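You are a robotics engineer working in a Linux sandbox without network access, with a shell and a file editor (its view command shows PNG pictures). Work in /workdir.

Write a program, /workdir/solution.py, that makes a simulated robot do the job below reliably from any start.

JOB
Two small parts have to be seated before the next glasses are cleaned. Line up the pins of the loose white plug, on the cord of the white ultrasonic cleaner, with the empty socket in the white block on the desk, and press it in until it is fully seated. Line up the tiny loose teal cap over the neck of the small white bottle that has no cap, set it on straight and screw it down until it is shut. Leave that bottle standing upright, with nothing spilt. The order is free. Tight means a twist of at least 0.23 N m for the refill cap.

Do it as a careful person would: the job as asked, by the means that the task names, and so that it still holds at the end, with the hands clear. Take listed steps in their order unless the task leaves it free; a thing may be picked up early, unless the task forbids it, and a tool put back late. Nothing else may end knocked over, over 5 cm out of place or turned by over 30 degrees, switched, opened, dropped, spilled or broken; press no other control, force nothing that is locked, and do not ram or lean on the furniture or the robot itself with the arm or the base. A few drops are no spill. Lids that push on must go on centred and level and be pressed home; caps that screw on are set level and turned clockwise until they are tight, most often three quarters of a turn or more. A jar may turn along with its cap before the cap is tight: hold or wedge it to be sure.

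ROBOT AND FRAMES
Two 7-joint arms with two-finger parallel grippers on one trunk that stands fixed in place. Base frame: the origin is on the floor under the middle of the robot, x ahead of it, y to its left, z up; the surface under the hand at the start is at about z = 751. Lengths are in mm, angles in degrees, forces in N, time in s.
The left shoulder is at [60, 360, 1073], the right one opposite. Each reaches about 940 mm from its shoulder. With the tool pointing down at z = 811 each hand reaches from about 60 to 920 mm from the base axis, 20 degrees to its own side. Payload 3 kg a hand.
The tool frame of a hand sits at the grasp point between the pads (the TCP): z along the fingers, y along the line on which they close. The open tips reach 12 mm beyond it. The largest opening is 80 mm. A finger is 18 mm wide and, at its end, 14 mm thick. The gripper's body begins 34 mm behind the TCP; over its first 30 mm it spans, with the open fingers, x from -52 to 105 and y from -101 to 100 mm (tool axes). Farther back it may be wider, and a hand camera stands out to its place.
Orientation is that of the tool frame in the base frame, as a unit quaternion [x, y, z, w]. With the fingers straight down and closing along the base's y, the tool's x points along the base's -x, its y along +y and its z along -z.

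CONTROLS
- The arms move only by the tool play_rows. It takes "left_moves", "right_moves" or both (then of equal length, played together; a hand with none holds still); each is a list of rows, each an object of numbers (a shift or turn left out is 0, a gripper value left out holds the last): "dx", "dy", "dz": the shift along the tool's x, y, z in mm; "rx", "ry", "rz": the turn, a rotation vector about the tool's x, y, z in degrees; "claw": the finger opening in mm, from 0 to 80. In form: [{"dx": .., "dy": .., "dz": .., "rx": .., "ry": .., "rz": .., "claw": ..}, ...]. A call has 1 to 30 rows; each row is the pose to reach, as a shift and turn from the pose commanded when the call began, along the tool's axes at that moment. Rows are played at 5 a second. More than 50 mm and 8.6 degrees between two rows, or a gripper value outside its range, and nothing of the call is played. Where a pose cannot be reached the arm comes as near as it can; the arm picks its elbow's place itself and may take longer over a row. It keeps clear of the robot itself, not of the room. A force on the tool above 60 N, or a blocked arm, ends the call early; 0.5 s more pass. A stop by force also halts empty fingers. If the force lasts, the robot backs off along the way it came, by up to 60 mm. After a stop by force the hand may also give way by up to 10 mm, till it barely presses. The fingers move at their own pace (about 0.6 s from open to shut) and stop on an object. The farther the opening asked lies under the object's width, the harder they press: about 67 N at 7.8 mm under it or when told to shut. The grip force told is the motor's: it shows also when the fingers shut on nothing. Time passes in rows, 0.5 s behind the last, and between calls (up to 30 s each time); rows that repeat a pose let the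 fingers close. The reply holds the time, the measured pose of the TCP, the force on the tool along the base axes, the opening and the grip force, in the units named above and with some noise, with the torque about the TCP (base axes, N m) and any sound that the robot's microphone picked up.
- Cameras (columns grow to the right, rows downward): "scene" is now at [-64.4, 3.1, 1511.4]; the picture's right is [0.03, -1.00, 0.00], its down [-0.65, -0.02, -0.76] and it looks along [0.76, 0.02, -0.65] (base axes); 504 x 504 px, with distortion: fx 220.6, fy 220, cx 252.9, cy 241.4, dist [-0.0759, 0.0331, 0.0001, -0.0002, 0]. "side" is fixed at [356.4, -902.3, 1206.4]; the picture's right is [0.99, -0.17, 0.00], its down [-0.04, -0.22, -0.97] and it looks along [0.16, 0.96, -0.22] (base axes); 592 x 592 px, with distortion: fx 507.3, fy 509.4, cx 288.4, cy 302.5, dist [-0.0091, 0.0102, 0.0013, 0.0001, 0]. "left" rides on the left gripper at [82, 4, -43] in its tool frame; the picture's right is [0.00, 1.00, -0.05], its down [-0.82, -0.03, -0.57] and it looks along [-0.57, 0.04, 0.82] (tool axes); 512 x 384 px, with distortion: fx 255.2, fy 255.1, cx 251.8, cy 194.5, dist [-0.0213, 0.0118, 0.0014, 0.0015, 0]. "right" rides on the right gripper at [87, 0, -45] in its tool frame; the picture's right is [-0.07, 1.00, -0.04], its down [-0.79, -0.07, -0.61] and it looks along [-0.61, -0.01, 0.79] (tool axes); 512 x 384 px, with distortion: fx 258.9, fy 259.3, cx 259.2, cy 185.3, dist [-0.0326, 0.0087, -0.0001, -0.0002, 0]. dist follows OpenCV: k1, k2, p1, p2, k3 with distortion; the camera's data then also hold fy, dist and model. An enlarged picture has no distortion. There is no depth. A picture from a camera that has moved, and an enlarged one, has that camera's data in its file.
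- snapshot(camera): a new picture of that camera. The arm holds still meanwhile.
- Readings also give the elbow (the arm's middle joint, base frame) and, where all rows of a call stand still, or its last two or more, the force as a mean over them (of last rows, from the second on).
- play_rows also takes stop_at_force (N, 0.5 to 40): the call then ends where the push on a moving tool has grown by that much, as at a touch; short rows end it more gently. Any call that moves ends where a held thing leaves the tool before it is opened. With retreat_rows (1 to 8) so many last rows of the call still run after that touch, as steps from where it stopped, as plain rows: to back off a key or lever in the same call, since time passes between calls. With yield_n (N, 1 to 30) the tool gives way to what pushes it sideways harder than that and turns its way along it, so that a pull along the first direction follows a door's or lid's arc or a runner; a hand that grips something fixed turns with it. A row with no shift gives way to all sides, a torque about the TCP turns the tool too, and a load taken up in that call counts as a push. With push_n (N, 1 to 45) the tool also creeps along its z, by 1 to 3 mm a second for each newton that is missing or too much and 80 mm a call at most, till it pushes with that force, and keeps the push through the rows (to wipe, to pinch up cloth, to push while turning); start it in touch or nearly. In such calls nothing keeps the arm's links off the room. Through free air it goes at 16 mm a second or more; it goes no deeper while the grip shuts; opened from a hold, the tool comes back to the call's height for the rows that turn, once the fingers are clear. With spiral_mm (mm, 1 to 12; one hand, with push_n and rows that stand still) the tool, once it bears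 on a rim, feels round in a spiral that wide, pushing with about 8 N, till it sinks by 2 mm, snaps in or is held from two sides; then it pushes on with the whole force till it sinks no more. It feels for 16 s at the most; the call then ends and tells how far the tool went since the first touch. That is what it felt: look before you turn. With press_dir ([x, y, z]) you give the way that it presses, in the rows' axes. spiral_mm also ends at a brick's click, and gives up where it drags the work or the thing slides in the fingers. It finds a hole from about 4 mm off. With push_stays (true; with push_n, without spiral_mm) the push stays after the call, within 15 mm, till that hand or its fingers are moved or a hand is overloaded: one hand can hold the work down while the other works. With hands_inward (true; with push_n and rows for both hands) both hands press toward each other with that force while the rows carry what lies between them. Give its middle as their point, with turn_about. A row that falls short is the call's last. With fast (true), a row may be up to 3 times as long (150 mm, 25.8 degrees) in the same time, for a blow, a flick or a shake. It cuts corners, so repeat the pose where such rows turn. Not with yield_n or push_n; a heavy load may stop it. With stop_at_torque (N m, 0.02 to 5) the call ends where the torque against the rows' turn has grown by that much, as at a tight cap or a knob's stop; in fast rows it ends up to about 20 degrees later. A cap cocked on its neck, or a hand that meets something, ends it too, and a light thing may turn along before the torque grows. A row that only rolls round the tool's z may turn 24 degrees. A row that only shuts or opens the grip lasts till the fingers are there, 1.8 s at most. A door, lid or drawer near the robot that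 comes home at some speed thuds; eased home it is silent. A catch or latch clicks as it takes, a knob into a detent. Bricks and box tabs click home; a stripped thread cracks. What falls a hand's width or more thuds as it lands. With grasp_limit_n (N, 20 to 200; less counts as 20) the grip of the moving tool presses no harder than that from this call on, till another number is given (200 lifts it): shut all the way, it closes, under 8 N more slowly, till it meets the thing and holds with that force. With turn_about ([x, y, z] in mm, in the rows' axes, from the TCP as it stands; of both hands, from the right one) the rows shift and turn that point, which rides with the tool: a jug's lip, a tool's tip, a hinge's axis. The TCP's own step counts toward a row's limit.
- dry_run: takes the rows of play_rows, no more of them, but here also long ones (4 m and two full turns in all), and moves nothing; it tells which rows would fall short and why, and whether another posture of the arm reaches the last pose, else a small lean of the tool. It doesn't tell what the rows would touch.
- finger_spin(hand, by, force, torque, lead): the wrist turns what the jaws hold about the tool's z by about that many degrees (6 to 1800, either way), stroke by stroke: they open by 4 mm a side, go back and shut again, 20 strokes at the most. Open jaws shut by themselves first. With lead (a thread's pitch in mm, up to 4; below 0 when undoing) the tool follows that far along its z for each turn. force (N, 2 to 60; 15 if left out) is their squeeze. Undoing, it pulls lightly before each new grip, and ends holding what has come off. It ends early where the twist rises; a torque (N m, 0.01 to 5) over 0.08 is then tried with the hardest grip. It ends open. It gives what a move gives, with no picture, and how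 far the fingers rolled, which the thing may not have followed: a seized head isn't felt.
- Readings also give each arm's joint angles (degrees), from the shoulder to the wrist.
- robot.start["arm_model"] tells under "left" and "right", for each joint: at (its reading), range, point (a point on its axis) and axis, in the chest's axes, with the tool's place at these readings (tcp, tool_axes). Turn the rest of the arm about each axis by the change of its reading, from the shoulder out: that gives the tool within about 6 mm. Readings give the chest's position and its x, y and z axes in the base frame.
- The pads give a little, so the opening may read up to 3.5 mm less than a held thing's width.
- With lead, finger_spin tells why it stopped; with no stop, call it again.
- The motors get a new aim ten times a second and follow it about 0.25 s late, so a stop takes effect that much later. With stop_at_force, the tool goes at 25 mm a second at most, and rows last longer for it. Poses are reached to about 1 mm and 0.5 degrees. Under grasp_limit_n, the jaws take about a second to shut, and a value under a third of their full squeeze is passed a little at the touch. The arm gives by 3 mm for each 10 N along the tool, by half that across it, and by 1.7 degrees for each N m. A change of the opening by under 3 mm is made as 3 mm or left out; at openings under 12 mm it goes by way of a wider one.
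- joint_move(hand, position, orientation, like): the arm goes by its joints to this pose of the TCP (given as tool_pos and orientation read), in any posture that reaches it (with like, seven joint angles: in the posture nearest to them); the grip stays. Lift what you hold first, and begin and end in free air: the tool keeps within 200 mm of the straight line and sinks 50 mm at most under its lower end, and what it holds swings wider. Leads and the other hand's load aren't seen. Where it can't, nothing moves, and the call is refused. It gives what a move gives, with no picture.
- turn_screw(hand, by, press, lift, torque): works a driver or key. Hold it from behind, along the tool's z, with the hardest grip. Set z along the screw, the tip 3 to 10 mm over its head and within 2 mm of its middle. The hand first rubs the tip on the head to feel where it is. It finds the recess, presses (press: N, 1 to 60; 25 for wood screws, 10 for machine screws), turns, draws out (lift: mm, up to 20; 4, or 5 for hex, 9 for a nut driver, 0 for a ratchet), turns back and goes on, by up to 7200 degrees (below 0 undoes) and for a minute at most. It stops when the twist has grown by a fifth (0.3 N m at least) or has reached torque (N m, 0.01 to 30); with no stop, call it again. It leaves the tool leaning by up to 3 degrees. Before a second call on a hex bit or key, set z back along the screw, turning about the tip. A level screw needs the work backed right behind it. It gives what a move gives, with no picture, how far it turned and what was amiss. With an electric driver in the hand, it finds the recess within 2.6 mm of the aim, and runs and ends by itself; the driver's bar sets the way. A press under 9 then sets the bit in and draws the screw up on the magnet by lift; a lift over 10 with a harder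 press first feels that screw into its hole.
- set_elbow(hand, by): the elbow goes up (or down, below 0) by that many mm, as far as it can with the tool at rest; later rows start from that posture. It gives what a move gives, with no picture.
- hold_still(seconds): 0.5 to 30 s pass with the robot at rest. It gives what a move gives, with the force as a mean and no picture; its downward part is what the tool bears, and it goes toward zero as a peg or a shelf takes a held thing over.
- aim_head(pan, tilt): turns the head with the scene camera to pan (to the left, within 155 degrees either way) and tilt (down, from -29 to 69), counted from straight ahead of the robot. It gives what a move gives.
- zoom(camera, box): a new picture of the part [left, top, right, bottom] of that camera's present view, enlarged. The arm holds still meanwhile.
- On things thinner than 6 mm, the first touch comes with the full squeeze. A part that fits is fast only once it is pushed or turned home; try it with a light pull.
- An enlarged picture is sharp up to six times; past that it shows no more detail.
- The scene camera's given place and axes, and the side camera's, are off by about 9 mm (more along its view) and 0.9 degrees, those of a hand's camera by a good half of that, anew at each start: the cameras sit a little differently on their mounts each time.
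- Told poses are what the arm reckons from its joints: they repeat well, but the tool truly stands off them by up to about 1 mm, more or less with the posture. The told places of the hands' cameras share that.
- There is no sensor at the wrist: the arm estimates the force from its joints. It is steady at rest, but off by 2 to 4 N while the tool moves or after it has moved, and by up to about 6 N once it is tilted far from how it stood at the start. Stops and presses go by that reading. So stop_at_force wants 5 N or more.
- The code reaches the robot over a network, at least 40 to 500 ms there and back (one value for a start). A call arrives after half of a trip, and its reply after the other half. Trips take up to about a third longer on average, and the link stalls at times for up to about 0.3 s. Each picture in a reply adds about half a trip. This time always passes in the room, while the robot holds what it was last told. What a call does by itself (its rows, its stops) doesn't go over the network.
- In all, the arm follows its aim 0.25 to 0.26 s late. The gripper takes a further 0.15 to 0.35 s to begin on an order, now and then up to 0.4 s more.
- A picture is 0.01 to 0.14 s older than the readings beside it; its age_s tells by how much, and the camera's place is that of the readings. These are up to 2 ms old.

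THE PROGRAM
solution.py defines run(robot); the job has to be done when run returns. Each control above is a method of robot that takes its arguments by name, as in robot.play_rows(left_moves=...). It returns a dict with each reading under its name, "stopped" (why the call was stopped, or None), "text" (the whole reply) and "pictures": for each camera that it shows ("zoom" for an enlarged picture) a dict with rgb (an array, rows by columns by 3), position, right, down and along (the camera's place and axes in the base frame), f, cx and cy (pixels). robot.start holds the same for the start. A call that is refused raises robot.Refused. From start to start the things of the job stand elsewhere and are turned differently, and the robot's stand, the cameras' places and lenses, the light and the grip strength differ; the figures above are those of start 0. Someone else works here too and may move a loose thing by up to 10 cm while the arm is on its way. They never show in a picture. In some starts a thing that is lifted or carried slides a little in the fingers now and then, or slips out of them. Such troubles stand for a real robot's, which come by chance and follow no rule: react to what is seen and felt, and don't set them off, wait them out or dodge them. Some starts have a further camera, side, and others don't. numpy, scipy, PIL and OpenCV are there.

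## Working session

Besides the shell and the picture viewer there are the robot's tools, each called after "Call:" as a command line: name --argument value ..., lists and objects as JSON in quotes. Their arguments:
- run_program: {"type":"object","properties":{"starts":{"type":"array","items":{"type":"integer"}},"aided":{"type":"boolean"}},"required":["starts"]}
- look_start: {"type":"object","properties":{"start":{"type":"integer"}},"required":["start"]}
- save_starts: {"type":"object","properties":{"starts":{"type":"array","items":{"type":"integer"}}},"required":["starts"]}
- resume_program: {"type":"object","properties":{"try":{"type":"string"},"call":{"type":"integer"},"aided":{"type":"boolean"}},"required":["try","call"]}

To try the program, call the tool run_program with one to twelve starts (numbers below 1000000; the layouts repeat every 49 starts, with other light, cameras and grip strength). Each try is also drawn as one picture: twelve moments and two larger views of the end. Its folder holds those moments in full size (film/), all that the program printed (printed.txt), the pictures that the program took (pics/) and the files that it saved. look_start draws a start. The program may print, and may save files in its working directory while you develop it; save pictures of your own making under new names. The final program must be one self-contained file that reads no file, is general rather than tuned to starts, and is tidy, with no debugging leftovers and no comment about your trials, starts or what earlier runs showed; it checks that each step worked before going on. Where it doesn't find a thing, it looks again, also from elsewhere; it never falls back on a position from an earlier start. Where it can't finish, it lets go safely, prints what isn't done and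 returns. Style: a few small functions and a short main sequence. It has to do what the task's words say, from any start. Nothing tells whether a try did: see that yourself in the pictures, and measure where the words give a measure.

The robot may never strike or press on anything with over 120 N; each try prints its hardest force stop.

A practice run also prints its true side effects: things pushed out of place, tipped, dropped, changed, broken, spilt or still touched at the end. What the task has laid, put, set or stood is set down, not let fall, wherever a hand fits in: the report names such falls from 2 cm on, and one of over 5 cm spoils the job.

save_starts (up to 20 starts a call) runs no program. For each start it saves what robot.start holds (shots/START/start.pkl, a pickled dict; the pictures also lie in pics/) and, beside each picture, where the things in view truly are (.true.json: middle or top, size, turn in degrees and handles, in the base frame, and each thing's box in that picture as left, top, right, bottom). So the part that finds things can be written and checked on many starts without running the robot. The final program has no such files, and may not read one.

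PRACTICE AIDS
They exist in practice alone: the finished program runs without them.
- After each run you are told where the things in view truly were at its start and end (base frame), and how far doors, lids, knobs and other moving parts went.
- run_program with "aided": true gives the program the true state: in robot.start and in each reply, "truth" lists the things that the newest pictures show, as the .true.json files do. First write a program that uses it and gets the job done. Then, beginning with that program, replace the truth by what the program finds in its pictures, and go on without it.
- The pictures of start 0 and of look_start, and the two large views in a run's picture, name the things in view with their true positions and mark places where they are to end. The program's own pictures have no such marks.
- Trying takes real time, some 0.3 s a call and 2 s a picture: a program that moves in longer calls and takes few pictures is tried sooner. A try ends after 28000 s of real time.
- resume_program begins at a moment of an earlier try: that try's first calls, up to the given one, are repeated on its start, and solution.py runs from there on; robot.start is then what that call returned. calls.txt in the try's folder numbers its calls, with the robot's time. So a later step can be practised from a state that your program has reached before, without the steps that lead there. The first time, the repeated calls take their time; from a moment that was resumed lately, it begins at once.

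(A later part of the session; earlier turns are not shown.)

```bash
cd /workdir && cat src/c_move.py src/d_view.py
```

```text
class Room:
    """Boxes that the arms keep clear of, in the desk frame.

    That frame lies on the desk under the socket's holes, with x into the socket and y to the left.
    """

    def __init__(self):
        self.desk = None
        self.boxes = {
            "shelf": [(-80, 95, 250), (235, 1000, 320)], "shelf end": [(-80, 68, 234), (235, 95, 320)],
            "shelf leg": [(50, 68, 0), (200, 105, 250)], "block": [(0, -54, 0), (70, 54, 128)],
            "cleaner": [(-252, 290, 0), (-122, 500, 100)], "glasses": [(-52, 229, 0), (-22, 365, 44)],
            "temples": [(-40, 240, 0), (115, 380, 42)],
            "lamp": [(-80, -240, 285), (240, -60, 460)], "monitor": [(70, 400, 320), (170, 1030, 680)],
            "jug": [(-530, 615, 0), (-245, 940, 150)], "left things": [(-300, 545, 0), (235, 1200, 130)],
            "back": [(130, -400, 0), (400, 1200, 250)], "wall": [(240, -900, 0), (400, 1500, 1500)],
            "side wall": [(-1500, -900, 0), (400, -720, 1500)]}

    def at(self, *point):
        return apply(self.desk, point)

    def note_bottle(self, foot):
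        """The bottle is kept as its axis; clearance() adds its radius."""
        x, y, _ = apply(inverse(self.desk), foot)
        self.boxes["bottle"] = [(x, y, 0), (x, y, 90)]

    def clearance(self, centres, radii, skip):
        """For each set of spheres, the least gap to the boxes and the least height over the desk."""
        local = apply(inverse(self.desk), centres).astype(np.float32).T.copy()
        gaps = np.inf
        for name, box in self.boxes.items():
            if name not in skip:
                gap = np.sqrt(sum((v - v.clip(low, high)) ** 2 for v, low, high in zip(local, *np.float32(box))))
                gaps = np.minimum(gaps, gap - 23 * (name == "bottle"))
        return (gaps.T - radii).min(1), (local[2].T - radii).min(1)

    def hides(self, target, eye):
        line = np.linspace(target + unit(eye - target), eye, 100)[None]
        return self.clearance(line, 0, skip=("glasses", "temples", "jug"))[0][0] <= 0


class Arm:
    """One arm: its readings, its moves and the choice of its postures."""

    def __init__(self, cell, side):
        self.cell, self.side, self.width = cell, side, 0
        self.mount = inverse(self.tool) @ cell.lenses[side].pose
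        self.kin = Kinematics(cell.state["arm_model"][side], cell.state["chest position"], self.mount)
        self.rest = tool_pose((400, 480 if side == "left" else -480, 1200), 180)

    def read(self, name):
        return np.array(self.cell.state[f"{self.side}_{name}"], float)

    @property
    def tool(self):
        return pose(self.read("tool_pos"), Rotation.from_quat(self.read("orientation")).as_rotvec(degrees=True))

    @property
    def other(self):
        return self.cell.right if self.side == "left" else self.cell.left

    def play(self, steps, claw=None, **options):
        """Play steps given in the tool frame; tells why the call was stopped, if it was."""
        rows = [dict(zip(("dx", "dy", "dz", "rx", "ry", "rz"), map(float, (*T[:3, 3], *turn_of(T))))) for T in steps]
        if claw is not None:
            rows = [dict(row, claw=claw) for row in rows]
        return self.cell.do("play_rows", **{f"{self.side}_moves": rows}, **options)["stopped"]

    def move(self, goal, pace=40, **options):
        """Go straight to the goal. The last row is short, so that the arm settles exactly."""
        step = inverse(self.tool) @ goal
        way, turn = length(step[:3, 3]), length(turn_of(step))
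        count = int(max(way / pace, turn / 8)) + 1
        if count > 28:
            return self.move(between(self.tool, goal, [0.5])[0], pace, **options) or self.move(goal, pace, **options)
        last = 1 / max(way / 2.5, turn / 1.2, 1)
        shares = [*np.linspace(0, 1 - last, count + 1)[1:], 1] if last < 0.5 else [1]
        return self.play(between(np.eye(4), step, shares), **options)

    def settle(self, goal):
        """Go to the goal and take out what error is left."""
        self.move(goal, 20)
        for _ in range(3):
            step = inverse(self.tool) @ goal
            if max(length(step[:3, 3]), length(turn_of(step))) < 0.3:
                break
            self.play([step @ pose((0, 0, -2.5))] * 2 + [step])

    def grip(self, claw, force=200):
        self.play([np.eye(4)], claw, grasp_limit_n=force)

    def clearance(self, Q, claw, skip=(), beside=None):
        """For each posture, the least gap to the room and the robot, and the least height over the desk."""
        centres, radii = self.kin.spheres(Q, claw)
        gap, height = self.cell.room.clearance(centres[:, :-3], radii[:-3], skip)
        beside = self.other.read("joint angles") if beside is None else beside
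        others, sizes = self.other.kin.spheres(beside[None], 60)
        apart = (cdist(centres.reshape(-1, 3), others[0]) - sizes).min(1).reshape(len(Q), -1)
        own = length(centres[:, :-8, None] - centres[:, None, -4:]) - radii[:-8, None] - radii[-4:]
        return np.minimum(gap, np.minimum((apart - radii).min(1), own.min((1, 2)))), height

    def hand_gaps(self, routes, claw, floor=0, skip=()):
        """For each route (a list of poses), the least gap that the hand alone has at its poses."""
        centres, radii = self.kin.hand_spheres(claw)
        gap, height = self.cell.room.clearance(apply(np.reshape(routes, (-1, 4, 4)), centres), radii, skip)
        return np.minimum(gap, height - floor).reshape(len(routes), -1).min(1)

    def choose(self, routes, claw, merit=0.0, margin=25, least=0, floor=0, skip=(), beside=None, seeds=SEEDS):
        """Of several routes the best that the arm can follow clear of everything, or None."""
        routes, now, gap = np.array(routes), self.read("joint angles"), self.hand_gaps(routes, claw, floor, skip)
        merit = RNG.normal(merit, self.cell.variety, len(routes))
        promise = np.where(gap > least, merit + 2 * np.minimum(gap / margin, 1), -np.inf)
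        order, best = np.argsort(-promise)[:min(600, (gap > least).sum())], None
        for batch in (order[k:k + 30] for k in range(0, len(order), 30)):
            if best and best.worth > promise[batch[0]] + 0.3:
                break
            index = np.repeat(batch, len(seeds) + 1)
            Q = np.tile([now, *seeds], (len(batch), 1))[:, None]
            ease = np.full(len(Q), np.inf)
            for step in range(4 * routes.shape[1] - 3):
                goals, = between(routes[index, step // 4], routes[index, (step + 3) // 4], [step % 4 / 4])
                postures, keep = self.kin.solve(Q[:, -1], goals, 5 if step else 20)
                gap_now, height = self.clearance(postures, claw, skip, beside)
                gap_now = np.minimum(gap_now, height - floor)
                ease = np.minimum(ease, 2 * np.minimum(gap_now / margin, 1) + np.minimum(self.kin.slack(postures) / 20, 1))
                keep &= gap_now > least
                Q, index, ease = np.concatenate([Q, postures[:, None]], 1)[keep], index[keep], ease[keep]
                if not len(Q):
                    break
            worth = ease + merit[index] - length(Q[:, 1, :5:2]) / 400 - length(Q[:, 1] - now) / 600
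            best = best_plan([best] + [Plan(w, self, routes[i], q[1::4]) for w, i, q in zip(worth, index, Q)])
        return best

    def rate(self, ways):
        """For chains of postures: their cost, the way covered along each, and how far it stays within safe gaps."""
        Q = ways.reshape(-1, 7)
        gap, height = np.reshape(self.clearance(Q, self.read("finger_gap")), (2, len(ways), -1))
        places = (self.kin.chain(Q)[:, 6] @ self.kin.tool)[:, :3, 3].reshape(len(ways), -1, 3)
        strides = length(np.gradient(places, axis=1)) + 2 * length(np.gradient(ways, axis=1))
        risk = 60 * np.maximum(0, 1 - gap / 90) ** 3 + 30 * np.maximum(0, 1 - height / 160) ** 2
        run, gap = strides.cumsum(1), np.minimum(gap, height)
        needed = np.minimum(gap[:, :1] + run / 12, gap[:, -1:] + (run[:, -1:] - run) / 12).clip(max=45) - 10
        return (strides * (1 + risk)).sum(1), run, (gap - needed).min(1)

    def way_to(self, goal):
        """Postures that lead to the goal in short stages, well clear of things and high over the desk."""
        curve = binom.pmf(range(5), 4, np.linspace(0, 1, 60)[:, None])
        best = np.linspace(self.read("joint angles"), goal, 5)
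        for spread in (0, 35, 50, 70):
            middle = best
            while spread > 4:
                knots = np.tile(best, (32, 1, 1))
                knots[1:, 1:4] = RNG.normal(middle[1:4], spread, (31, 3, 7)).clip(self.kin.low + 5, self.kin.high - 5)
                cost, _, safety = self.rate(curve @ knots)
                knots = knots[np.argsort(cost - 100 * np.minimum(safety, 0))]
                best, middle, spread = knots[0], knots[:6].mean(0), spread * 0.8
            cost, run, safety = (value[0] for value in self.rate(curve @ best[None]))
            if safety > 0 and (spread or cost < 1.3 * run[-1]):
                stops = np.linspace(0, run[-1], int(run[-1] / 220) + 2)[1:]
                return (curve @ best)[np.searchsorted(run, stops)]
        raise Failed("the arm has no clear way")

    def travel(self, goal):
        """Go to a posture by the joints."""
        for Q in self.way_to(goal):
            T = self.kin.chain(Q[None])[0, 6] @ self.kin.tool
            if self.cell.do("joint_move", hand=self.side, position=T[:3, 3].tolist(), like=Q.tolist(),
                            orientation=Rotation.from_matrix(T[:3, :3]).as_quat().tolist())["stopped"]:
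                raise Failed("the arm met something on its way")

    def park(self):
        if length((self.tool - self.rest)[:3, 3]) > 20:
            begin([self.choose([[self.rest]], 80)])

    def view(self, target, reach):
        """An enlarged picture of what lies within reach of the target."""
        return self.cell.zoom(self.side, self.tool @ self.mount, target, reach)

    def aim(self, target, side, slope, distance, rolls=range(-180, 180, 30)):
        """Point the camera at the target from about that side, slope and distance; tells whether it could."""
        for back, drop, swing in itertools.product((0, 50, 110, 190), (0, 12, -12), (0, 20, -20)):
            camera = pose(target, (side + swing + 90) * UP) @ pose(turn=(drop - slope - 90, 0, 0))
            camera = camera @ pose((0, 0, -distance - back))
            if not self.cell.room.hides(target, camera[:3, 3]):
                routes = [[camera @ pose(turn=roll * UP) @ inverse(self.mount)] for roll in rolls]
                plan = self.choose(routes, 80, margin=80, least=45, floor=65)
                if plan:
                    self.travel(plan.postures[0])
                    return True
        return False

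    def approach(self, goal):
        """Go to the goal gently; on meeting something, go back."""
        start = self.tool
        if self.move(goal, 5, stop_at_force=12):
            self.move(start, 15)
            raise Failed("the hand met something on its way")
        self.settle(goal)

    def holds(self):
        return abs(self.read("finger_gap") - self.width) < 4

    def take(self, width, force=200):
        self.width = width
        self.grip(0, force)
        if not self.holds():
            raise Failed("the fingers missed what they should take")

    def carry(self, way):
        for goal in way:
            if self.move(goal, 15) or not self.holds():
                raise Failed("what the hand carried slipped out or got caught")

    def put_down(self, way):
        """Carry what is held along the way, the last leg of it only till it touches."""
        self.carry(way[:-1])
        self.move(way[-1], 5, stop_at_force=7)

    def press(self, direction, force, **options):
        self.play([np.eye(4)] * 12, push_n=force, press_dir=(direction @ self.tool[:3, :3]).tolist(), **options)

    def withdraw(self, claw, way):
        """Let go and draw back along the fingers, as far as there is room for it."""
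        self.grip(claw)
        ways = np.linspace(20, way, 5)
        routes = [[self.tool, self.tool @ pose(-back * UP)] for back in ways]
        plan = self.choose(routes, claw, ways / 50, margin=10, least=-30, floor=-30, skip=["bottle"], seeds=())
        self.move((plan.route if plan else routes[0])[1], 15)


def best_plan(plans):
    return max(filter(None, plans), key=lambda plan: plan.worth, default=None)


def begin(plans):
    """Bring an arm to the start of the best of the plans."""
    plan = best_plan(plans)
    if plan is None:
        raise Failed("no arm can get there")
    plan.arm.other.park()
    plan.arm.travel(plan.postures[0])
    return plan


class Cell:
    """The robot with its newest readings, and the room."""

    def __init__(self, robot):
        self.robot, self.state, self.room = robot, dict(robot.start), Room()
        self.variety = 0.0  # grows with each new try of a step, so that other plans get their turn
        self.lenses = {name: View(picture) for name, picture in robot.start["pictures"].items()}
        self.corrections = {name: np.eye(4) for name in self.lenses}
        self.arms = self.left, self.right = Arm(self, "left"), Arm(self, "right")

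    def do(self, control, **arguments):
        try:
            reply = getattr(self.robot, control)(**arguments)
        except self.robot.Refused as refusal:
            raise Failed(f"{control} was refused: {refusal}") from None
        self.state.update(reply)
        return reply

    def park(self):
        for arm in self.arms:
            arm.park()

    def turn_head(self, pan, tilt):
        self.do("aim_head", pan=pan, tilt=tilt)
        self.lenses["scene"] = View(self.do("snapshot", camera="scene")["pictures"]["scene"])

    def view(self, target, reach):
        """An enlarged picture from the head of what lies within reach of the target."""
        return self.zoom("scene", self.lenses["scene"].pose, target, reach)

    def zoom(self, camera, place, target, reach):
        lens = self.lenses[camera]
        x, y, depth = apply(inverse(place @ self.corrections[camera]), target)
        half = lens.size * min(0.5, reach * lens.focal / depth / lens.size[1])
        middle = np.clip(lens.middle + lens.focal * np.array([x, y]) / depth, half, lens.size - half)
        box = [int(v) for v in (*(middle - half), *(middle + half))]
        return View(self.do("zoom", camera=camera, box=box)["pictures"]["zoom"], self.corrections[camera])


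# ---------------------------------------------------------------- pictures

class View:
    """A picture with its camera."""

    def __init__(self, picture, correction=np.eye(4)):
        self.rgb = cv2.GaussianBlur(np.asarray(picture["rgb"], np.float32), (0, 0), 1)
        axes = np.array([picture[name] for name in ("right", "down", "along")]).T
        self.pose = pose(picture["position"], turn_of(axes)) @ correction
        self.focal, self.middle = picture["f"], np.array([picture["cx"], picture["cy"]])
        self.size = np.array(self.rgb.shape[1::-1])
        self.tones = 3 * self.rgb - 2 * self.rgb.mean(2, keepdims=True)

    def project(self, points):
        local = apply(inverse(self.pose), points)
        return self.middle + self.focal * local[..., :2] / local[..., 2:]

    def rays(self, pixels):
        return unit(np.insert(pixels - self.middle, 2, self.focal, -1)) @ self.pose[:3, :3].T

    def on_level(self, pixels, height):
        eye, rays = self.pose[:3, 3], self.rays(pixels)
        return eye + rays * (height - eye[2]) / rays[..., 2:]

    def scale(self, point):
        """Pixels to the mm at that point."""
        return self.focal / apply(inverse(self.pose), point)[..., 2]

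    def disc(self, height, width):
        """A filter kernel of that width in mm, for things at that height in the middle of the picture."""
        size = int(width * self.scale(self.on_level(self.size / 2, height))) | 1
        return cv2.getStructuringElement(cv2.MORPH_ELLIPSE, (size, size))


def circle(radius, height=0.0):
    angles = np.linspace(0, 2 * np.pi, 48, endpoint=False)
    return np.c_[radius * np.cos(angles), radius * np.sin(angles), np.full(48, height)]


def sample(image, pixels):
    return cv2.remap(image, pixels.astype(np.float32), None, cv2.INTER_LINEAR, borderMode=cv2.BORDER_REPLICATE)


def find_holes(view, height):
    """Pixels of the socket's left and right hole: a pair of black dots on a wide, light ground."""
    grey = view.rgb.mean(2)
    ground = cv2.morphologyEx(grey, cv2.MORPH_CLOSE, view.disc(height, 10))
    dark = 0.65 - grey / (ground + 1)
    labels, count = ndimage.label(dark > 0)
    dots = np.reshape(ndimage.center_of_mass(dark, labels, range(1, count + 1)), (-1, 2))[:, ::-1]
    places = view.on_level(dots, height)
    best, found = 0.45, None
    for pair in np.argwhere(length(places[:, None] - places - (0, 19, 0)) < 6):
        around = places[pair].mean(0) + np.r_[circle(3), circle(19)][:, ::-1]
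        light = sample(grey, view.project(around[None]))
        contrast = (light.min() - sample(grey, dots[None, pair]).max()) / (light.max() + 10)
        if contrast > best:
            best, found = contrast, dots[pair]
    return found


def calibrate(sights, desk):
    """From sights of the holes (camera, view, pixels): the desk frame and how each camera really sits."""
    spreads = {"scene": [5, 5, 11, 0.6, 0.6, 0.6], "left": [3, 3, 7, 0.3, 0.3, 0.3], "right": [3, 3, 7, 0.3, 0.3, 0.3]}

    def unpack(x):
        errors = x[4:].reshape(3, 6) * list(spreads.values())
        return desk @ pose(x[:3], x[3] * UP), dict(zip(spreads, pose(errors[:, :3], errors[:, 3:])))

    def misses(x):
        frame, corrections = unpack(x)
        holes, found = apply(frame, [(0, 9.5, 80), (0, -9.5, 80)]), [x[4:]]
        for camera, view, pixels in sights:
            local = apply(inverse(view.pose @ corrections[camera]), holes)
            a, b = (pixels - view.middle) * local[:, 2:] / view.focal - local[:, :2]
            found += [(a + b) / 0.8, (a - b) * view.scale(holes[0]) / 0.15]
        return np.concatenate(found)

    calibrate.n = len(sights)  # DEBUG
    return unpack(least_squares(misses, np.zeros(22), loss="soft_l1", f_scale=2).x)
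```

```bash
cd /workdir && cat src/e_fit.py src/f_find.py
```

```text
# ---------------------------------------------------------------- shapes and their outlines

def turned(*profile):
    """Points of a body of revolution, from pairs of radius and height."""
    return np.concatenate([circle(*ring) for ring in profile])


def rounded_box(size, radius):
    ball = unit(np.array(list(itertools.product((-1, -0.4, -0.01, 0.01, 0.4, 1), repeat=3))))
    return np.sign(ball) * (np.array(size) / 2 - radius) + radius * ball


# A shape is a list of convex parts. The origin is under the cap and the bottle, and in the plug's middle.
CAP = [turned((12.2, 0), (12.2, 14), (11.4, 15.2))]
BOTTLE = [turned((19.5, 0), (22.1, 2.6), (22.1, 75.5), (19, 84.3), (9.7, 91)), turned((9.7, 90), (9.7, 104))]
PLUG = [rounded_box((35, 39, 23), 4), apply(pose(2 * UP, (90, 0, 0)), turned((5.2, 18.5), (5.2, 34))),
        *(turned((2.3, -11), (2.3, -29), (1.1, -31)) + (x, 0, 0) for x in (-9.5, 9.5))]


def outline(shape, place, view):
    """Points on the shape's silhouette, their pixels, and the outward directions there in the picture."""
    points, normals, hulls = [], [], []
    for part in shape:
        part = apply(place, part)
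        ring = cv2.convexHull(view.project(part).astype(np.float32), returnPoints=False)[:, 0]
        corners = part[np.r_[ring, ring[0]]]
        pixels = view.project(corners)
        sides = np.diff(pixels, axis=0)
        outward = unit(sides[:, ::-1] * (1, -1))
        run = np.r_[0, length(sides).cumsum()]
        stops = np.arange(0, run[-1], view.scale(place[:3, 3]))
        points.append(np.array([np.interp(stops, run, values) for values in corners.T]).T)
        normals.append(outward[np.searchsorted(run, stops, "right") - 1])
        hulls.append((outward, (outward * pixels[1:]).sum(1)))
    points, normals = np.concatenate(points), np.concatenate(normals)
    pixels = view.project(points)
    shown = ((pixels > 5) & (pixels < view.size - 5)).all(1)
    for outward, levels in hulls:
        shown &= (pixels @ outward.T - levels).max(1) > -0.1
    return points[shown], pixels[shown], normals[shown]


def edges(shape, place, view, reach):
    """For each outline point: how a change of pose moves it, the way to the nearby edge, its blur and its strength."""
    points, pixels, normals = outline(shape, place, view)
    if not len(points):
        return np.zeros((0, 9))
    ways, scale = np.linspace(-reach, reach, 31), view.scale(points)[:, None]
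    line = pixels[:, None] + (ways * scale)[..., None] * normals[:, None]
    ahead, behind = (sample(view.tones, line + side * normals[:, None]) for side in (1.5, -1.5))
    change = length(ahead - behind) / (length(ahead + behind).mean(1, keepdims=True) + 100)
    odds = (change * np.exp(-(ways / reach) ** 2) + 1e-4) ** 4
    odds /= odds.sum(1, keepdims=True)
    way = odds @ ways
    rays = view.rays(pixels) @ view.pose[:3, :3]
    across = np.c_[normals, -(normals * rays[:, :2]).sum(1) / rays[:, 2]] @ view.pose[:3, :3].T @ place[:3, :3]
    swing = np.radians(np.cross(apply(inverse(place), points), across))
    return np.c_[across, swing, way, odds @ ways ** 2 - way ** 2, np.tanh(change.max(1) / 0.04) ** 2]


def fit(shape, place, views, freedom, reaches=(8, 6, 4, 3, 2, 1.5, 1, 1, 0.7)):
    """Move the shape till its outline lies on edges. Gives the share of it that does, and the pose.

    freedom tells how far it may shift along and turn about each of its axes in one round.
    """
    for reach in reaches:
        found = np.concatenate([edges(shape, place, view, reach) for view in views])
        J, (way, blur, strength) = found[:, :6] * freedom, found[:, 6:].T
        weighted = J.T * strength / (blur + way ** 2 + (reach / 3) ** 2) / 5
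        step = np.linalg.solve(weighted @ J + np.eye(6), weighted @ way) * freedom
        place = place @ pose(step[:3], step[3:])
    return Fit((strength * (abs(way) < reach / 2)).sum() / (len(way) + 1), place)


def best_fit(fits):
    return max(fits, key=lambda found: found.share)


def blobs(view, colour, height, narrow, wide):
    """Places at that height where a patch between two widths stands out by that colour, the strongest first."""
    signal = cv2.morphologyEx(np.log(view.rgb + 25) @ np.float32(colour), cv2.MORPH_OPEN, view.disc(height, narrow))
    ring = [np.roll(signal, step, (0, 1)) for step in circle(len(view.disc(height, wide)) / 2)[::2, :2].astype(int)]
    peaks = cv2.GaussianBlur(signal - np.sort(ring, axis=0)[18], view.disc(height, 2 * narrow).shape, 0)
    rows, columns = np.nonzero((peaks == cv2.dilate(peaks, view.disc(height, 3 * narrow))) & (peaks > 0.03))
    return view.on_level(np.c_[columns, rows][np.argsort(-peaks[rows, columns])], height)


# ---------------------------------------------------------------- finding things

def survey(cell):
    """Find the socket, and with it the desk frame and the true seats of the cameras."""
    for arm in cell.arms:
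        arm.move(arm.rest)
    height = 751 + 80
    for pan, y in ((0, -170), (-20, -400), (10, 100)):
        cell.turn_head(pan, 45)
        view = cell.view((870, y, height), 260)
        holes = find_holes(view, height)
        if holes is not None:
            break
    else:
        raise Failed("the socket was not found")
    sights = [("scene", view, holes)]
    cell.room.desk = pose(view.on_level(holes, height).mean(0) - 80 * UP)
    cell.room.boxes["unknown"] = [(-620, -80, 0), (-220, 600, 110)]
    for arm in (cell.right, cell.left):
        for side, slope, distance, roll in ((180, 35, 400, 180), (180, 22, 250, 180), (205, 35, 260, 260),
                                            (155, 35, 260, 100), (180, 45, 230, 20)):
            target = cell.room.at(0, 0, 80)
            if arm.aim(target, side, slope, distance, (roll, roll - 30, roll + 30)):
                view = arm.view(target, 70)
                holes = find_holes(view, target[2])
                if holes is not None:
                    sights.append((arm.side, view, holes))
                    cell.room.desk, corrections = calibrate(sights, cell.room.desk)
        arm.park()
        if sum(sight[0] == arm.side for sight in sights) < 2:
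            raise Failed("the socket could not be seen from near by")
    cell.corrections = corrections
    cell.turn_head(0, 45)


def spots(cell, low, high, colour, height, narrow, wide):
    """Where a thing may be in a part of the desk, with the camera that shows it: the head's, then a hand's."""
    room, low, high = cell.room, np.array(low), np.array(high)
    middle = room.at(*(low + high) / 2, height)
    cell.park()
    for camera, side in ((cell, None), (cell.right, 250), (cell.right, 130)):
        if side is None or camera.aim(middle, side, 60, 420):
            view = camera.view(middle, max(high - low) / 2)
            places = blobs(view, colour, middle[2], narrow, wide)
            local = apply(inverse(room.desk), places)[:, :2]
            places = places[((local > low) & (local < high)).all(1)]
            yield from [(camera, place) for place in places if not room.hides(place, view.pose[:3, 3])][:3]


def measure(camera, shape, foot, rise=4):
    """The fit of an upright thing that stands near that point; rise is how far its height may be off."""
    height = shape[-1][:, 2].max()
    view = camera.view(foot + height / 2 * UP, 35 + height / 2.5)
    place = fit(shape, pose(foot), [view], (8, 8, 0, 0, 0, 0), (18, 14, 10, 7, 5)).place
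    return fit(shape, place, [view], (4, 4, rise, 0, 0, 0), (4, 3, 2, 1.5, 1.5, 1.2, 1.2, 1.2))


def find_bottle(cell):
    """The foot of the bottle that stands in front of the cleaner, and whether the cap is on it."""
    for name in ("unknown", "bottle"):
        cell.room.boxes.pop(name, None)
    for camera, place in spots(cell, (-630, -100), (-210, 610), WHITE, 78, 20, 70):
        share, place = measure(camera, BOTTLE, place - 78 * UP, rise=0)
        if share > 0.65:
            foot = place[:3, 3]
            cell.room.note_bottle(foot)
            view = camera.view(foot + 90 * UP, 60)
            top, body = np.log(sample(view.rgb, view.project(foot + np.outer((104, 50), UP))[None])[0] + 25) @ TEAL
            return foot, top - body > 0.15
    raise Failed("no standing bottle was found")


def fit_cap(views, middle):
    """The pose of the loose cap, whichever way up it lies. Its open end shows a rim around a hollow."""
    guesses = [pose(middle, spin * UP) @ pose(turn=(tip, 0, 0)) for spin, tip in ((0, 0), (0, 90), (60, 90), (120, 90))]
    share, cap = best_fit(fit(CAP, guess @ pose(-7.6 * UP), views, (5, 5, 5, 10, 10, 0), (14, 10, 7, 5, 4, 3, 2, 1.5, 1.5, 1.5))
                          for guess in guesses)
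    ends = (cap, cap @ pose(15.2 * UP, (180, 0, 0)))
    view, k = min(itertools.product(views, (0, 1)), key=lambda pair: unit(pair[0].pose[:3, 3] - middle) @ ends[pair[1]][:3, 2])
    rim, inside = sample(view.rgb[..., 1], view.project(apply(ends[k], np.array([circle(10.8), circle(8)]))))
    fit_cap.hollow = abs(rim - inside).mean() / rim.mean()  # DEBUG
    return Fit(share, ends[k] if abs(rim - inside).mean() > 0.12 * rim.mean() else ends[1 - k])


def find_cap(cell):
    arm = cell.right
    for _, place in spots(cell, (-630, -200), (-100, 610), TEAL, 10, 12, 45):
        views = [arm.view(place, 40) for side in (235, 180, 125) if arm.aim(place, side, 45, 260)]
        if len(views) > 1:
            share, cap = fit_cap(views, place)
            if share > 0.7:
                return cap
    raise Failed("the cap was not found")


def confirm(arm, shape, foot, slack):
    """The exact foot of a thing, by a look from the hand just before it is touched."""
    share, place = measure(arm, shape, foot)
    if share < 0.6 or length(place[:3, 3] - foot) > slack:
        raise Failed("a thing is no longer where it was seen")
    return place[:3, 3]


def cord_votes(view, height):
    """For each pixel, from -1 to 1, how much it looks like the cord: a light, thin line that is not the mat's print."""
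    signal = np.log(view.rgb + 0.4 * view.rgb.mean()) @ np.float32((0.55, 1, -0.55))
    vote = np.tanh(cv2.morphologyEx(signal, cv2.MORPH_TOPHAT, view.disc(height, 16)) / 0.12 - 0.8)
    vote[[0, -1]] = vote[:, [0, -1]] = 0
    return vote


def trace_cord(room, views):
    """The cord's course from its loose end to the cleaner, by a beam search from there in steps of 10 mm."""
    votes, scores = [cord_votes(view, room.desk[2, 3] + 50) for view in views], np.zeros(5000)
    cords = RNG.normal(room.at(*CORD_OUTLET), (15, 15, 3), (5000, 1, 3)) + [(-3, 9, 0), (0, 0, 0)]
    for _ in range(CORD_LENGTH // 10):
        parents = RNG.integers(len(cords), size=30000)
        last = unit(cords[parents, -1] - cords[parents, -2])
        ahead = unit(RNG.normal(last, 0.3))
        points = cords[parents, -1:] + ahead[:, None] * [[3.3], [6.7], [10]]
        tips, height = points[:, -1], points[:, -1, 2] - room.desk[2, 3]
        scores = scores[parents] - 3 * length(ahead - last) ** 2 - np.maximum(-height, height / 300)
        for vote, view in zip(votes, views):
            pixels = view.project(cords)
            fresh = (length(pixels[:, :-3] - pixels[:, -1:]) > 7 * view.scale(cords[:, -1:])).all(1)
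            scores += np.minimum(sample(vote, view.project(points)).mean(1), fresh[parents]) * 4 / len(views)
        order = np.argsort(-scores)
        keep = order[np.sort(np.unique(tips[order] // 4 @ (1, 1e3, 1e6), return_index=True)[1])[:800]]
        cords, scores = np.concatenate([cords[parents[keep]], tips[keep, None]], 1), scores[keep]
    trace_cord.score = scores[0]  # DEBUG
    return ndimage.gaussian_filter1d(ndimage.zoom(cords[0, ::-1], (3, 1), order=1), 2, axis=0, mode="nearest")


def fit_plug(room, views, cord):
    """The pose of the plug at the cord's loose end."""
    def rated(guess, reaches):
        share, place = fit(PLUG, guess, views, (5, 5, 5, 10, 10, 10), (*reaches, 3, 2, 1.5, 1.2))
        sleeve = cdist(apply(place, [(0, -40, 2)]), cord[:30]).min()
        lowest = apply(place, np.concatenate(PLUG))[:, 2].min() - room.desk[2, 3] - 1
        return Fit(share + place[2, 2] / 50 - max(0, sleeve - 6) / 60 - max(0, abs(lowest) - 4) / 60, place)

    fits = []
    for k, roll, ahead in itertools.product((0, 4, 8, 12, 16), range(0, 360, 40), (26, 40)):
        along = unit(cord[k] - cord[k + 5] + RNG.normal(0, 1.5, 3))
        guess = pose(cord[k] + ahead * along, (bearing(along) - 90) * UP)
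        guess = guess @ pose(turn=(np.degrees(np.arcsin(along[2])), 0, 0)) @ pose(turn=(0, roll, 0))
        fits.append(rated(guess, (12, 9, 7, 5, 4)))
    for _ in range(40):
        guess = best_fit(fits).place @ pose(RNG.normal(0, 2, 3), RNG.normal(0, 10, 3))
        fits.append(rated(guess @ pose(turn=(0, RNG.choice((0, 0, 0, 180)), 0)), (6, 4)))
    return best_fit(fits)


def find_plug(cell):
    """The pose of the loose plug and the course of its cord. The cord leads to the plug."""
    arm, room = cell.right, cell.room
    cell.park()
    middle, swing = room.at(-130, 150, 40), RNG.normal(0, 30 * cell.variety)
    near, wide = [], [cell.view(middle, 240)]
    wide += [arm.view(middle, 220) for side in (135, 240) if arm.aim(middle, side + swing, 40, 430)]
    cord = trace_cord(room, wide)
    place = np.r_[(cord[3] + 20 * unit(cord[3] - cord[10]))[:2], room.desk[2, 3] + 27]
    for side, slope in ((250, 45), (190, 75), (185, 40), (125, 50)):
        if arm.aim(place, side + swing, slope, 300):
            near.append(arm.view(place, 70))
            wide.append(arm.view(cord.mean(0), 200))
    if len(near) > 1:
        cord = trace_cord(room, wide)
        share, plug = fit_plug(room, near, cord)
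        if share > 0.65:
            return plug, cord[length(cord[:30] - apply(plug, (0, -30, 2))).argmin():]
    raise Failed("the plug was not found")
```

```bash
cd /workdir && cat src/g_cap.py src/j_main.py
```

```text
# ---------------------------------------------------------------- the cap

def hook(arm, held, mouth, heading, turn):
    """Catch the neck with one side of the cap's rim, level the cap and lower it; tells whether it sank on."""
    def at(out, depth, tilt):
        rim = pose(mouth, heading * UP) @ pose((10.3 + out, 0, -depth), (0, tilt, 0))
        return rim @ pose((-10.3, 0, 0), (turn - heading) * UP) @ inverse(held)

    arm.settle(at(2.8, -6, 18))
    path = ((2.8, -2, 18), (2.8, 2, 18), (2.8, 2, 18), (0, 2, 18), (-1.5, 2, 18), (-2.2, 2.3, 12), (-2.8, 2.6, 6),
            (-3.3, 3, 0), (-3.3, 3, 0))
    before = arm.read("wrist_force")[2]
    arm.play([inverse(arm.tool) @ at(*step) for step in path])
    if arm.read("wrist_force")[2] - before < 6:
        arm.move(at(-2, 13, 0), 2, stop_at_force=7)
    return (arm.tool @ held)[2, 3] < mouth[2] - 4


def seat_cap(arm, held, bottle, heading):
    """Set the held cap on the neck, each new try at a slightly different turn."""
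    home = bottle
    for turn in (0, 10, -10, 5, -5, 15, 2, 12, -8, 7, -3, -13):
        arm.carry([tool_pose(bottle + 150 * UP, heading)])
        bottle = confirm(arm, BOTTLE, bottle, 25)
        cap = arm.tool @ held
        cap = fit(CAP, cap, [arm.view(cap[:3, 3], 30)], (0.1, 0.3, 3, 0, 0.5, 0), (6, 4, 3, 2, 1.5, 1)).place
        held = inverse(arm.tool) @ cap
        towards_home = heading if (bottle - home) @ arm.tool[:3, 0] > -6 else heading + 180
        if hook(arm, held, bottle + 104 * UP, towards_home, turn):
            return
    raise Failed("the cap did not go on the neck")


def set_cap(plan, cap, bottle):
    """Pick the upright cap up and set it on the bottle."""
    _, arm, route, _ = begin([plan])
    heading = heading_of(route[0])
    arm.grip(50)
    arm.approach(tool_pose(confirm(arm, CAP, cap, 25) + 60 * UP, heading))
    grasp = tool_pose(confirm(arm, CAP, cap, 25) + 16 * UP, heading)
    arm.approach(grasp)
    try:
        arm.take(24.4)
        arm.carry([shifted(grasp, 125 * UP)])
        seat_cap(arm, pose(16 * UP, (180, 0, 0)), bottle, heading)
    except Failed:
        if arm.holds():
            arm.put_down([shifted(arm.tool, 25 * UP), shifted(grasp, 125 * UP), grasp])
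        raise
    finally:
        arm.withdraw(50, 110)


def rearrange_cap(cell, cap, bottle):
    """Move the cap to an open spot and, unless it is upright, tip it about a quarter turn towards that."""
    middle, axis = apply(cap, 7.6 * UP), cap[:3, 2]
    middle[2] = max(apply(cap, CAP[0])[:, 2].min(), cell.room.desk[2, 3]) + 17.5
    headings = range(0, 360, 20) if abs(axis[2]) > 0.7 else [bearing(axis)]
    moves = [(h + a, lean, lean) for h in headings for a in (0, 180) for lean in (0, 30, 45)]
    if axis[2] < 0.7:
        moves += [move for h in headings for low in (-28, -23, -18) for move in ((h, low, 48), (h + 180, 48, low))]
    places = [cell.room.at(-400, y, 17.5) for y in range(-80, 300, 40)]
    place = min((p for p in places if length(p - bottle) > 190), key=lambda p: length(p - middle))
    routes, merits = [], []
    for (heading, first, last), swing in itertools.product(moves, (0, 70, -70, 140, -140)):
        pick, put = tool_pose(middle, heading, first), tool_pose(place, heading + swing, last)
        routes.append([shifted(T, z * UP) for T, z in ((pick, 110), (pick, 0), (pick, 20), (put, 20), (put, 0))])
        merits.append(abs(last - first) / 10 - abs(swing) / 200)
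    _, arm, route, _ = begin([arm.choose(routes, 50, merits, margin=12) for arm in cell.arms])
    arm.grip(50)
    try:
        arm.approach(route[1])
        arm.take(24.4)
        arm.put_down(route[2:])
    finally:
        arm.grip(50)
        arm.move(shifted(arm.tool, 110 * UP), 20)


def put_cap_on(cell, bottle):
    """Bring the cap to where it can be taken from above, if need be, and set it on the bottle."""
    for _ in range(6):
        cap = find_cap(cell)
        foot = cap[:3, 3]
        stops = ((foot, 130, 0), (foot, 16, 0), (foot, 130, 0), (bottle, 150, 0), (bottle, 122, 18), (bottle, 122, -18))
        routes = [[tool_pose(p + z * UP, heading, lean) for p, z, lean in stops] for heading in range(0, 360, 20)]
        plan = cap[2, 2] > 0.9 and best_plan(arm.choose(routes, 50, margin=20, least=6) for arm in cell.arms)
        if plan:
            return set_cap(plan, foot, bottle)
        rearrange_cap(cell, cap, bottle)
    raise Failed("the cap could not be turned upright")


def plan_screwing(cell, bottle):
    """Plans for one hand to hold the bottle from the side and the other to turn the cap from across it."""
    holds = []
    for arm, heading in itertools.product(cell.arms, range(0, 360, 15)):
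        grips = [tool_pose(bottle + z * UP, heading, lean) @ pose((0, 0, -3)) for lean, z in ((84, 62), (78, 57), (70, 50))]
        plan = arm.choose([[g @ pose((50, 0, -80)), g @ pose((10, 0, -55)), g] for g in grips], 70, margin=15, skip=["bottle"])
        holds += [plan] if plan else []
    options = list(itertools.product((50, 62), (245, 225, 205, 185, 165), (60, 30)))
    pairs = []
    for hold in sorted(holds, key=lambda plan: -plan.worth):
        routes = []
        for lean, across, stroke in options:
            turn = [tool_pose(bottle + 108 * UP, heading_of(hold.route[0]) + across - a, lean) for a in (0, stroke)]
            routes.append([turn[0] @ pose((0, 0, -60)), *turn])
        beside = hold.postures[-1]
        turn = hold.arm.other.choose(routes, 40, [o[2] / 50 for o in options], 20, skip=["bottle"], beside=beside)
        pairs += [(hold, turn)] if turn else []
        if len(pairs) == 8:
            break
    if not pairs:
        raise Failed("there is no room for both hands at the bottle")
    return max(pairs, key=lambda pair: pair[0].worth + pair[1].worth)


def stroke(arm, turns, squeeze, enough):
    """Turn the cap by each of the turns till the twist is enough, and let go. Gives the twist that it bore."""
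    def twist():
        return -arm.other.read("ft_torque")[2]

    arm.grip(0, squeeze)
    down, start = -arm.tool[2, :3], twist()
    for turn in turns:
        steps = [pose(turn=down * a) for a in np.linspace(0, turn, int(turn / 7) + 2)[1:]]
        arm.play(steps, **(dict(push_n=6, press_dir=down.tolist()) if turn > 5 else {}))
        if twist() - start > enough:
            break
    loaded = twist()
    arm.grip(40)
    return min(loaded - start, loaded - twist())


def screw_cap(cell, seen):
    """Hold the bottle and turn the cap down till it has borne the twist twice."""
    hold, turn = plan_screwing(cell, seen)
    holder, arm = hold.arm, turn.arm
    sweep = length(turn_of(inverse(turn.route[1]) @ turn.route[2]))
    with contextlib.ExitStack() as afterwards:
        holder.grip(70)
        holder.travel(hold.postures[0])
        holder.move(shifted(hold.route[1], confirm(holder, BOTTLE, seen, 25) - seen), 15)
        afterwards.callback(holder.move, hold.route[0], 15)
        bottle = confirm(holder, BOTTLE, seen, 25)
        holder.approach(shifted(hold.route[2], bottle - seen))
        afterwards.callback(holder.withdraw, 70, 50)
        holder.take(43, 45)
        arm.grip(40)
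        arm.travel(turn.postures[0])
        afterwards.callback(arm.park)
        grasp = shifted(turn.route[1], confirm(arm, CAP, bottle + 96 * UP, 9) - seen - 95 * UP)
        arm.approach(grasp)
        afterwards.callback(arm.withdraw, 40, 60)
        for _ in range(int(900 / sweep)):
            if stroke(arm, [sweep], 22, 1) > 0.1:
                arm.settle(grasp)
                if all(stroke(arm, [1] * 10, 45, 0.45) > 0.3 for _ in range(2)):
                    return
            grasp = shifted(grasp, -sweep / 180 * UP)
            arm.settle(grasp)
    raise Failed("the cap did not become tight")


def shut_bottle(cell):
    bottle, capped = find_bottle(cell)
    if not capped:
        put_cap_on(cell, bottle)
        bottle, capped = find_bottle(cell)
    if not capped:
        raise Failed("the cap is not on the bottle")
    screw_cap(cell, bottle)


# ---------------------------------------------------------------- the job

def persist(step, cell, tries):
    """Try the step till it works; tells whether it did."""
    for count in range(tries):
        cell.variety = 0.15 * count
        try:
            step(cell)
            return True
        except Failed as trouble:
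            print(f"{step.__name__}, try {count + 1}: {trouble}")
            log('TROUBLE', step.__name__, trouble); dump()  # DEBUG
    return False


def run(robot):
    cell = Cell(robot)
    ready = persist(survey, cell, 3)
    if not (ready and persist(plug_in, cell, 7)):
        print("Not done: the plug is not seated in the socket.")
    if not (ready and persist(shut_bottle, cell, 7)):
        print("Not done: the cap is not screwed tight on the bottle.")
    persist(Cell.park, cell, 3)
```

```bash
cd /workdir && cat src/h_plug.py src/i_plugging.py
```

```text
# ---------------------------------------------------------------- the plug

def seat_of(room, out=0.0):
    """The plug's pose in the socket, cord down, or that far out of it."""
    return room.desk @ pose((-11.5 - out, 0, 80), (0, 0, -90)) @ pose(turn=(90, 0, 0))


def swung(T, turn):
    """The pose turned about its own origin, by a rotation vector in the base's axes."""
    return pose(T[:3, 3], turn) @ pose(turn=turn_of(T))


def unwinding(room, plug, cord):
    """The turn about the vertical that points the plug's cord at the robot and takes the coils out of it."""
    far = np.outer(np.geomspace(3, 3000, 90), UP)
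    line = np.r_[plug[:3, 3] + far[::-1], cord + np.linspace(10 * UP, 0, len(cord)), cord[-1] - far]
    steps, apart = np.gradient(line, axis=0), line[:, None] - line
    writhe = np.degrees(((np.cross(steps[:, None], steps) * apart).sum(2) / (length(apart) ** 3 + 1)).sum() / 2)
    turns = np.arange(-360, 361, 360) - bearing(plug[:3, 1] @ room.desk[:3, :3])
    unwinding.writhe = writhe  # DEBUG
    return min(turns, key=lambda turn: abs(turn + writhe + 20))


def hindrance(arm, grasp, cord, claw=PLUG_CLAW):
    """How badly the hand gets into the cord, or its fingertips into other things, on the way to a grasp."""
    centres, radii = arm.kin.hand_spheres(claw)
    tips = np.array([(0, side * (claw / 2 + 7), 2) for side in (1, -1)])
    swept = np.concatenate([apply(inverse(grasp), cord) + back * UP for back in range(0, 80, 5)])
    depths = (np.r_[radii + 7, 14, 14] - cdist(swept, np.r_[centres, tips])).reshape(16, -1).max(1).clip(0)
    gap = np.min(arm.cell.room.clearance(apply(grasp, tips)[None], 11, ()))
    return depths.sum() / 14 + max(0, 4 - gap)


def side_grasps(plug, slants):
    """Ways to take the plug by its sides: tool pose, the plug's pose in the hand once it is squared, and merit."""
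    for skew, level in itertools.product((0, 15, -15, 28, -28, 36, -36), (1, 0)):
        across = unit(apply(pose(turn=skew * UP), plug[:3, 0] * (1, 1, level)))
        angle = np.degrees(np.arccos(min(1, across @ plug[:3, 0])))
        if angle < 39 and (level or abs(plug[2, 0]) > 0.1):
            squared = swung(plug, angle * unit(np.cross(plug[:3, 0], across)))
            for slant, way_round in itertools.product(slants, (1, -1)):
                grip = tool_pose((0, 0, 0), 90 * way_round, -slant * way_round) @ pose(-7 * UP)
                yield squared @ grip, inverse(grip), -(angle / 28) ** 2


def end_grasps(plug):
    """The same for taking it by its ends, beside the cord, as is needed to roll it over."""
    for slant, way_round in itertools.product(range(0, 360, 10), (0, 180)):
        grip = tool_pose(2 * UP, way_round, slant) @ pose(-19.5 * UP)
        yield plug @ grip, inverse(grip), -1 - abs(grip[2, 2]) ** 8


def lift_route(grasp, spot, swing):
    """Poses that take the plug, bring it over the spot with the fingers down and swing it round there."""
    swinging = [tool_pose(spot + 85 * UP, heading_of(grasp) + swing * k / 3) for k in range(4)]
    return [grasp @ pose(-75 * UP), grasp, shifted(grasp, 20 * UP), *swinging]


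def open_spots(room):
    """Places on the desk where the plug can be swung round, each with a merit for its distance from the bottle."""
    for spot in np.array([(-180, 55, 0), (-195, 100, 0), (-240, 110, 0)]):
        yield room.at(*spot), min(0, length(spot - room.boxes["bottle"][0]) - 170) / 30


def plan_plugging(cell, plug, cord):
    """A plan that takes the plug from the desk to the socket in one grasp, or None."""
    room, routes, merits = cell.room, [], []
    turn = unwinding(room, plug, cord)
    for grasp, held, merit in side_grasps(plug, range(10, 70, 8)):
        merit -= hindrance(cell.right, grasp, cord) + ((np.degrees(np.arccos(-held[2, 2])) - 40) / 30) ** 2
        for (spot, room_there), short in itertools.product(open_spots(room), (0, 45)):
            route = lift_route(grasp, spot, turn - np.clip(turn, -short, short))
            routes.append(route + [seat_of(room, out) @ inverse(held) for out in (50, 0)])
            merits.append(merit + room_there - short / 200)
    return best_plan(arm.choose(routes, PLUG_CLAW, merits, margin=20, least=3) for arm in cell.arms if routes)


def plan_shifting(cell, plug, cord):
    """A plan that lays the plug on an open part of the desk, pins down and cord unwound as far as can be, or None."""
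    room, routes, merits = cell.room, [], []
    turn = unwinding(room, plug, cord) + 70
    for grasp, held, merit in (*side_grasps(plug, range(0, 360, 10)), *end_grasps(plug)):
        if grasp[2, 2] > 0 or cell.right.hand_gaps([[grasp]], PLUG_CLAW)[0] < 3:
            continue
        merit -= hindrance(cell.right, grasp, cord)
        for lean in (0, 25, -25, 50, -50):
            lying = tool_pose((0, 0, 0), 0, lean) @ held
            height, askew = 1 - apply(lying, np.concatenate(PLUG))[:, 2].min(), np.arccos(lying[2, :3] @ (0, 0.4, 0.9))
            for (spot, room_there), share in itertools.product(open_spots(room), (1, 0.7, 0.4, 0)) if height > 17 else ():
                put = tool_pose(spot + height * UP, heading_of(grasp) + share * turn, lean)
                routes.append(lift_route(grasp, spot, share * turn) + [shifted(put, 25 * UP), put, put @ pose(-75 * UP)])
                merits.append(merit + room_there - 3 * askew - (1 - share) * abs(turn) / 70)
    return best_plan(arm.choose(routes, PLUG_CLAW, merits, margin=20, least=3) for arm in cell.arms if routes)


def plan_dragging(cell, cord):
    """A plan that draws the plug by its cord, in an arc round the cleaner, out to the open desk, or None."""
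    outlet, routes, merits = cell.room.at(*CORD_OUTLET), [], []
    arc = bearing(cell.room.at(-195, 100, 0) - outlet) - bearing(cord[0] - outlet)
    for k, skew, way_round, lean in itertools.product(range(12, 70, 6), (0, 20, -20), (0, 180), range(-50, 51, 10)):
        place = np.maximum(cord[k], (-np.inf, -np.inf, outlet[2]))
        grasp = tool_pose(place, bearing(cord[k + 3] - cord[k - 3]) + skew + way_round, lean)
        drawn = [pose(outlet, arc * share * UP) @ shifted(grasp, -outlet) for share in (0, 1 / 3, 2 / 3, 1)]
        routes.append([grasp @ pose(-75 * UP), *drawn, drawn[-1] @ pose(-75 * UP)])
        merits.append(-hindrance(cell.right, grasp, cord, 36) - k / 50 - abs(skew) / 40 - length(place - cord[k]) / 5)
    return best_plan(arm.choose(routes, 36, merits, margin=20, least=3) for arm in cell.arms)


def reach_for_plug(plan, plug):
    """Follow the plan as far as its grasp, looking at the plug twice on the way in case it has moved."""
    _, arm, route, _ = begin([plan])
    arm.grip(PLUG_CLAW)
    seen = plug
    for short in (32, 0):
        share, seen = fit(PLUG, seen, [arm.view(seen[:3, 3], 55)], (3, 3, 1, 4, 4, 4), (10, 7, 5, 4, 3, 2, 1.5, 1.5))
        moved = (seen - plug)[:3, 3] * (1, 1, 0)
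        log('  confirm plug', round(share,2), (seen - plug)[:3, 3], turn_of(inverse(plug) @ seen))  # DEBUG
        if share < 0.55 or length(moved) > 15:
            arm.move(route[0], 15)
            raise Failed("the plug is no longer where it was seen")
        arm.approach(shifted(route[1], moved) @ pose(-short * UP))


def shift_plug(plan, plug):
    reach_for_plug(plan, plug)
    try:
        plan.arm.take(37)
        plan.arm.put_down(plan.route[2:-1])
    finally:
        plan.arm.withdraw(PLUG_CLAW, 75)


def drag_plug(plan):
    _, arm, route, _ = begin([plan])
    arm.grip(36)
    arm.approach(route[1])
    try:
        arm.take(5, 20)
        arm.carry(route[2:-1])
    finally:
        arm.withdraw(36, 75)


def enter_socket(arm, held):
    """Bring the pins of the held plug into the holes, far enough for it to stay there."""
    room = arm.cell.room

    def gap():
        return (inverse(seat_of(room)) @ arm.tool @ held)[2, 3]

    for _ in range(3):
        plug = arm.tool @ held
        view = arm.view(plug[:3, 3], 42)
        share, seen = fit(PLUG, plug, [view], (0.3, 3, 3, 5, 0.3, 0.3), (6, 5, 4, 3, 2, 1.5, 1.2, 1))
        d = inverse(plug) @ seen; log('  in hand', round(share,2), d[:3, 3], turn_of(d)); store('hand', view=pack(view), plug=plug, seen=seen)  # DEBUG
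        held = inverse(arm.tool) @ seen
        ready, near, home = (seat_of(room, out) @ inverse(held) for out in (50, 27, 6))
        if not arm.choose([[ready, home]], PLUG_CLAW, seeds=()):
            raise Failed("the plug has turned in the fingers")
        arm.settle(near)
        show(arm, '  near', PN + ['socket'])  # DEBUG
        arm.move(home, 2, stop_at_force=8)
        show(arm, '  touch %.1f' % gap(), PN)  # DEBUG
        if gap() > 15.5:
            arm.press(room.desk[:3, 0], 15, spiral_mm=5)
            show(arm, '  spiral %.1f' % gap(), PN)  # DEBUG
        if gap() < 15.5:
            arm.move(shifted(arm.tool, (gap() - 4) * room.desk[:3, 0]), 2, stop_at_force=15)
            show(arm, '  in %.1f' % gap(), PN)  # DEBUG
            return
        arm.carry([ready])
    raise Failed("the pins did not find the holes")


def insert_plug(plan, plug):
    """Carry the plug to the socket and leave it sticking there; failing that, lay it on the desk again."""
    _, arm, route, _ = plan
    reach_for_plug(plan, plug)
    try:
        arm.take(37)
        arm.carry(route[2:-1])
        try:
            enter_socket(arm, inverse(route[-1]) @ seat_of(arm.cell.room))
        except Failed:
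            arm.put_down([route[-2], route[-3], shifted(route[-3], -60 * UP)])
            raise
    finally:
        arm.withdraw(PLUG_CLAW, 70)


def bring_plug(cell):
    """Lay the plug where one grasp can bring it to the socket, if need be, and stick it in."""
    for moves in range(6):
        plug, cord = find_plug(cell)
        cell.right.park()
        direct = plan_plugging(cell, plug, cord)
        shift = None if direct and direct.worth > 0.8 - 1.5 * moves else plan_shifting(cell, plug, cord)
        if shift:
            shift_plug(shift, plug)
        elif direct:
            return insert_plug(direct, plug)
        else:
            drag_plug(plan_dragging(cell, cord))
    raise Failed("the plug could not be laid within reach")


def press_plug(cell):
    """Press the plug home with the tips of the shut fingers, harder each time till it snaps in."""
    room, routes, merits = cell.room, [], []
    inward = room.desk[:3, 0]
    for lean, heading, way_round in itertools.product((85, 75, 65), (0, 15, -15, 30), (1, -1)):
        tip = room.desk @ tool_pose((-23, 0, 80), heading + 90 - 90 * way_round, lean * way_round) @ pose(-12 * UP)
        routes.append([shifted(tip, ahead * inward) for ahead in (-60, 12)])
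        merits.append(-((90 - lean) / 20) ** 2 - (heading / 20) ** 2 + way_round / 4)
    _, arm, route, _ = begin([arm.choose(routes, 0, merits, margin=20, least=3) for arm in cell.arms])

    def gap():
        return (route[1] - arm.tool)[:3, 3] @ inward - 14

    log('  press with', arm.side, brief(route[0]))  # DEBUG
    arm.grip(0, 20)
    try:
        arm.move(route[1], 3, stop_at_force=6)
        show(arm, '  touch %.1f' % gap(), PN)  # DEBUG
        if gap() < -6:
            raise Failed("the plug is not in the socket")
        for force in (18, 30, 40, 45):
            arm.press(inward, force)
            show(arm, '  press %d %.1f' % (force, gap()), PN)  # DEBUG
            if "snap" in cell.state["text"]:
                return arm.press(inward, force)
        arm.move(shifted(arm.tool, 2 * inward))
        if gap() > 3.5 and "snap" not in cell.state["text"]:
            raise Failed("the plug did not go home")
    finally:
        arm.move(route[0], 10)
        show(arm, '  after', PN + ['socket'])  # DEBUG
        arm.grip(80)


def socket_is_empty(cell):
    cell.park()
    holes = cell.room.at(0, 0, 80)
    return find_holes(cell.view(holes, 70), holes[2]) is not None


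def plug_in(cell):
    find_bottle(cell)
    if socket_is_empty(cell):
        bring_plug(cell)
    press_plug(cell)
    if socket_is_empty(cell):
        raise Failed("the plug has come out again")
```

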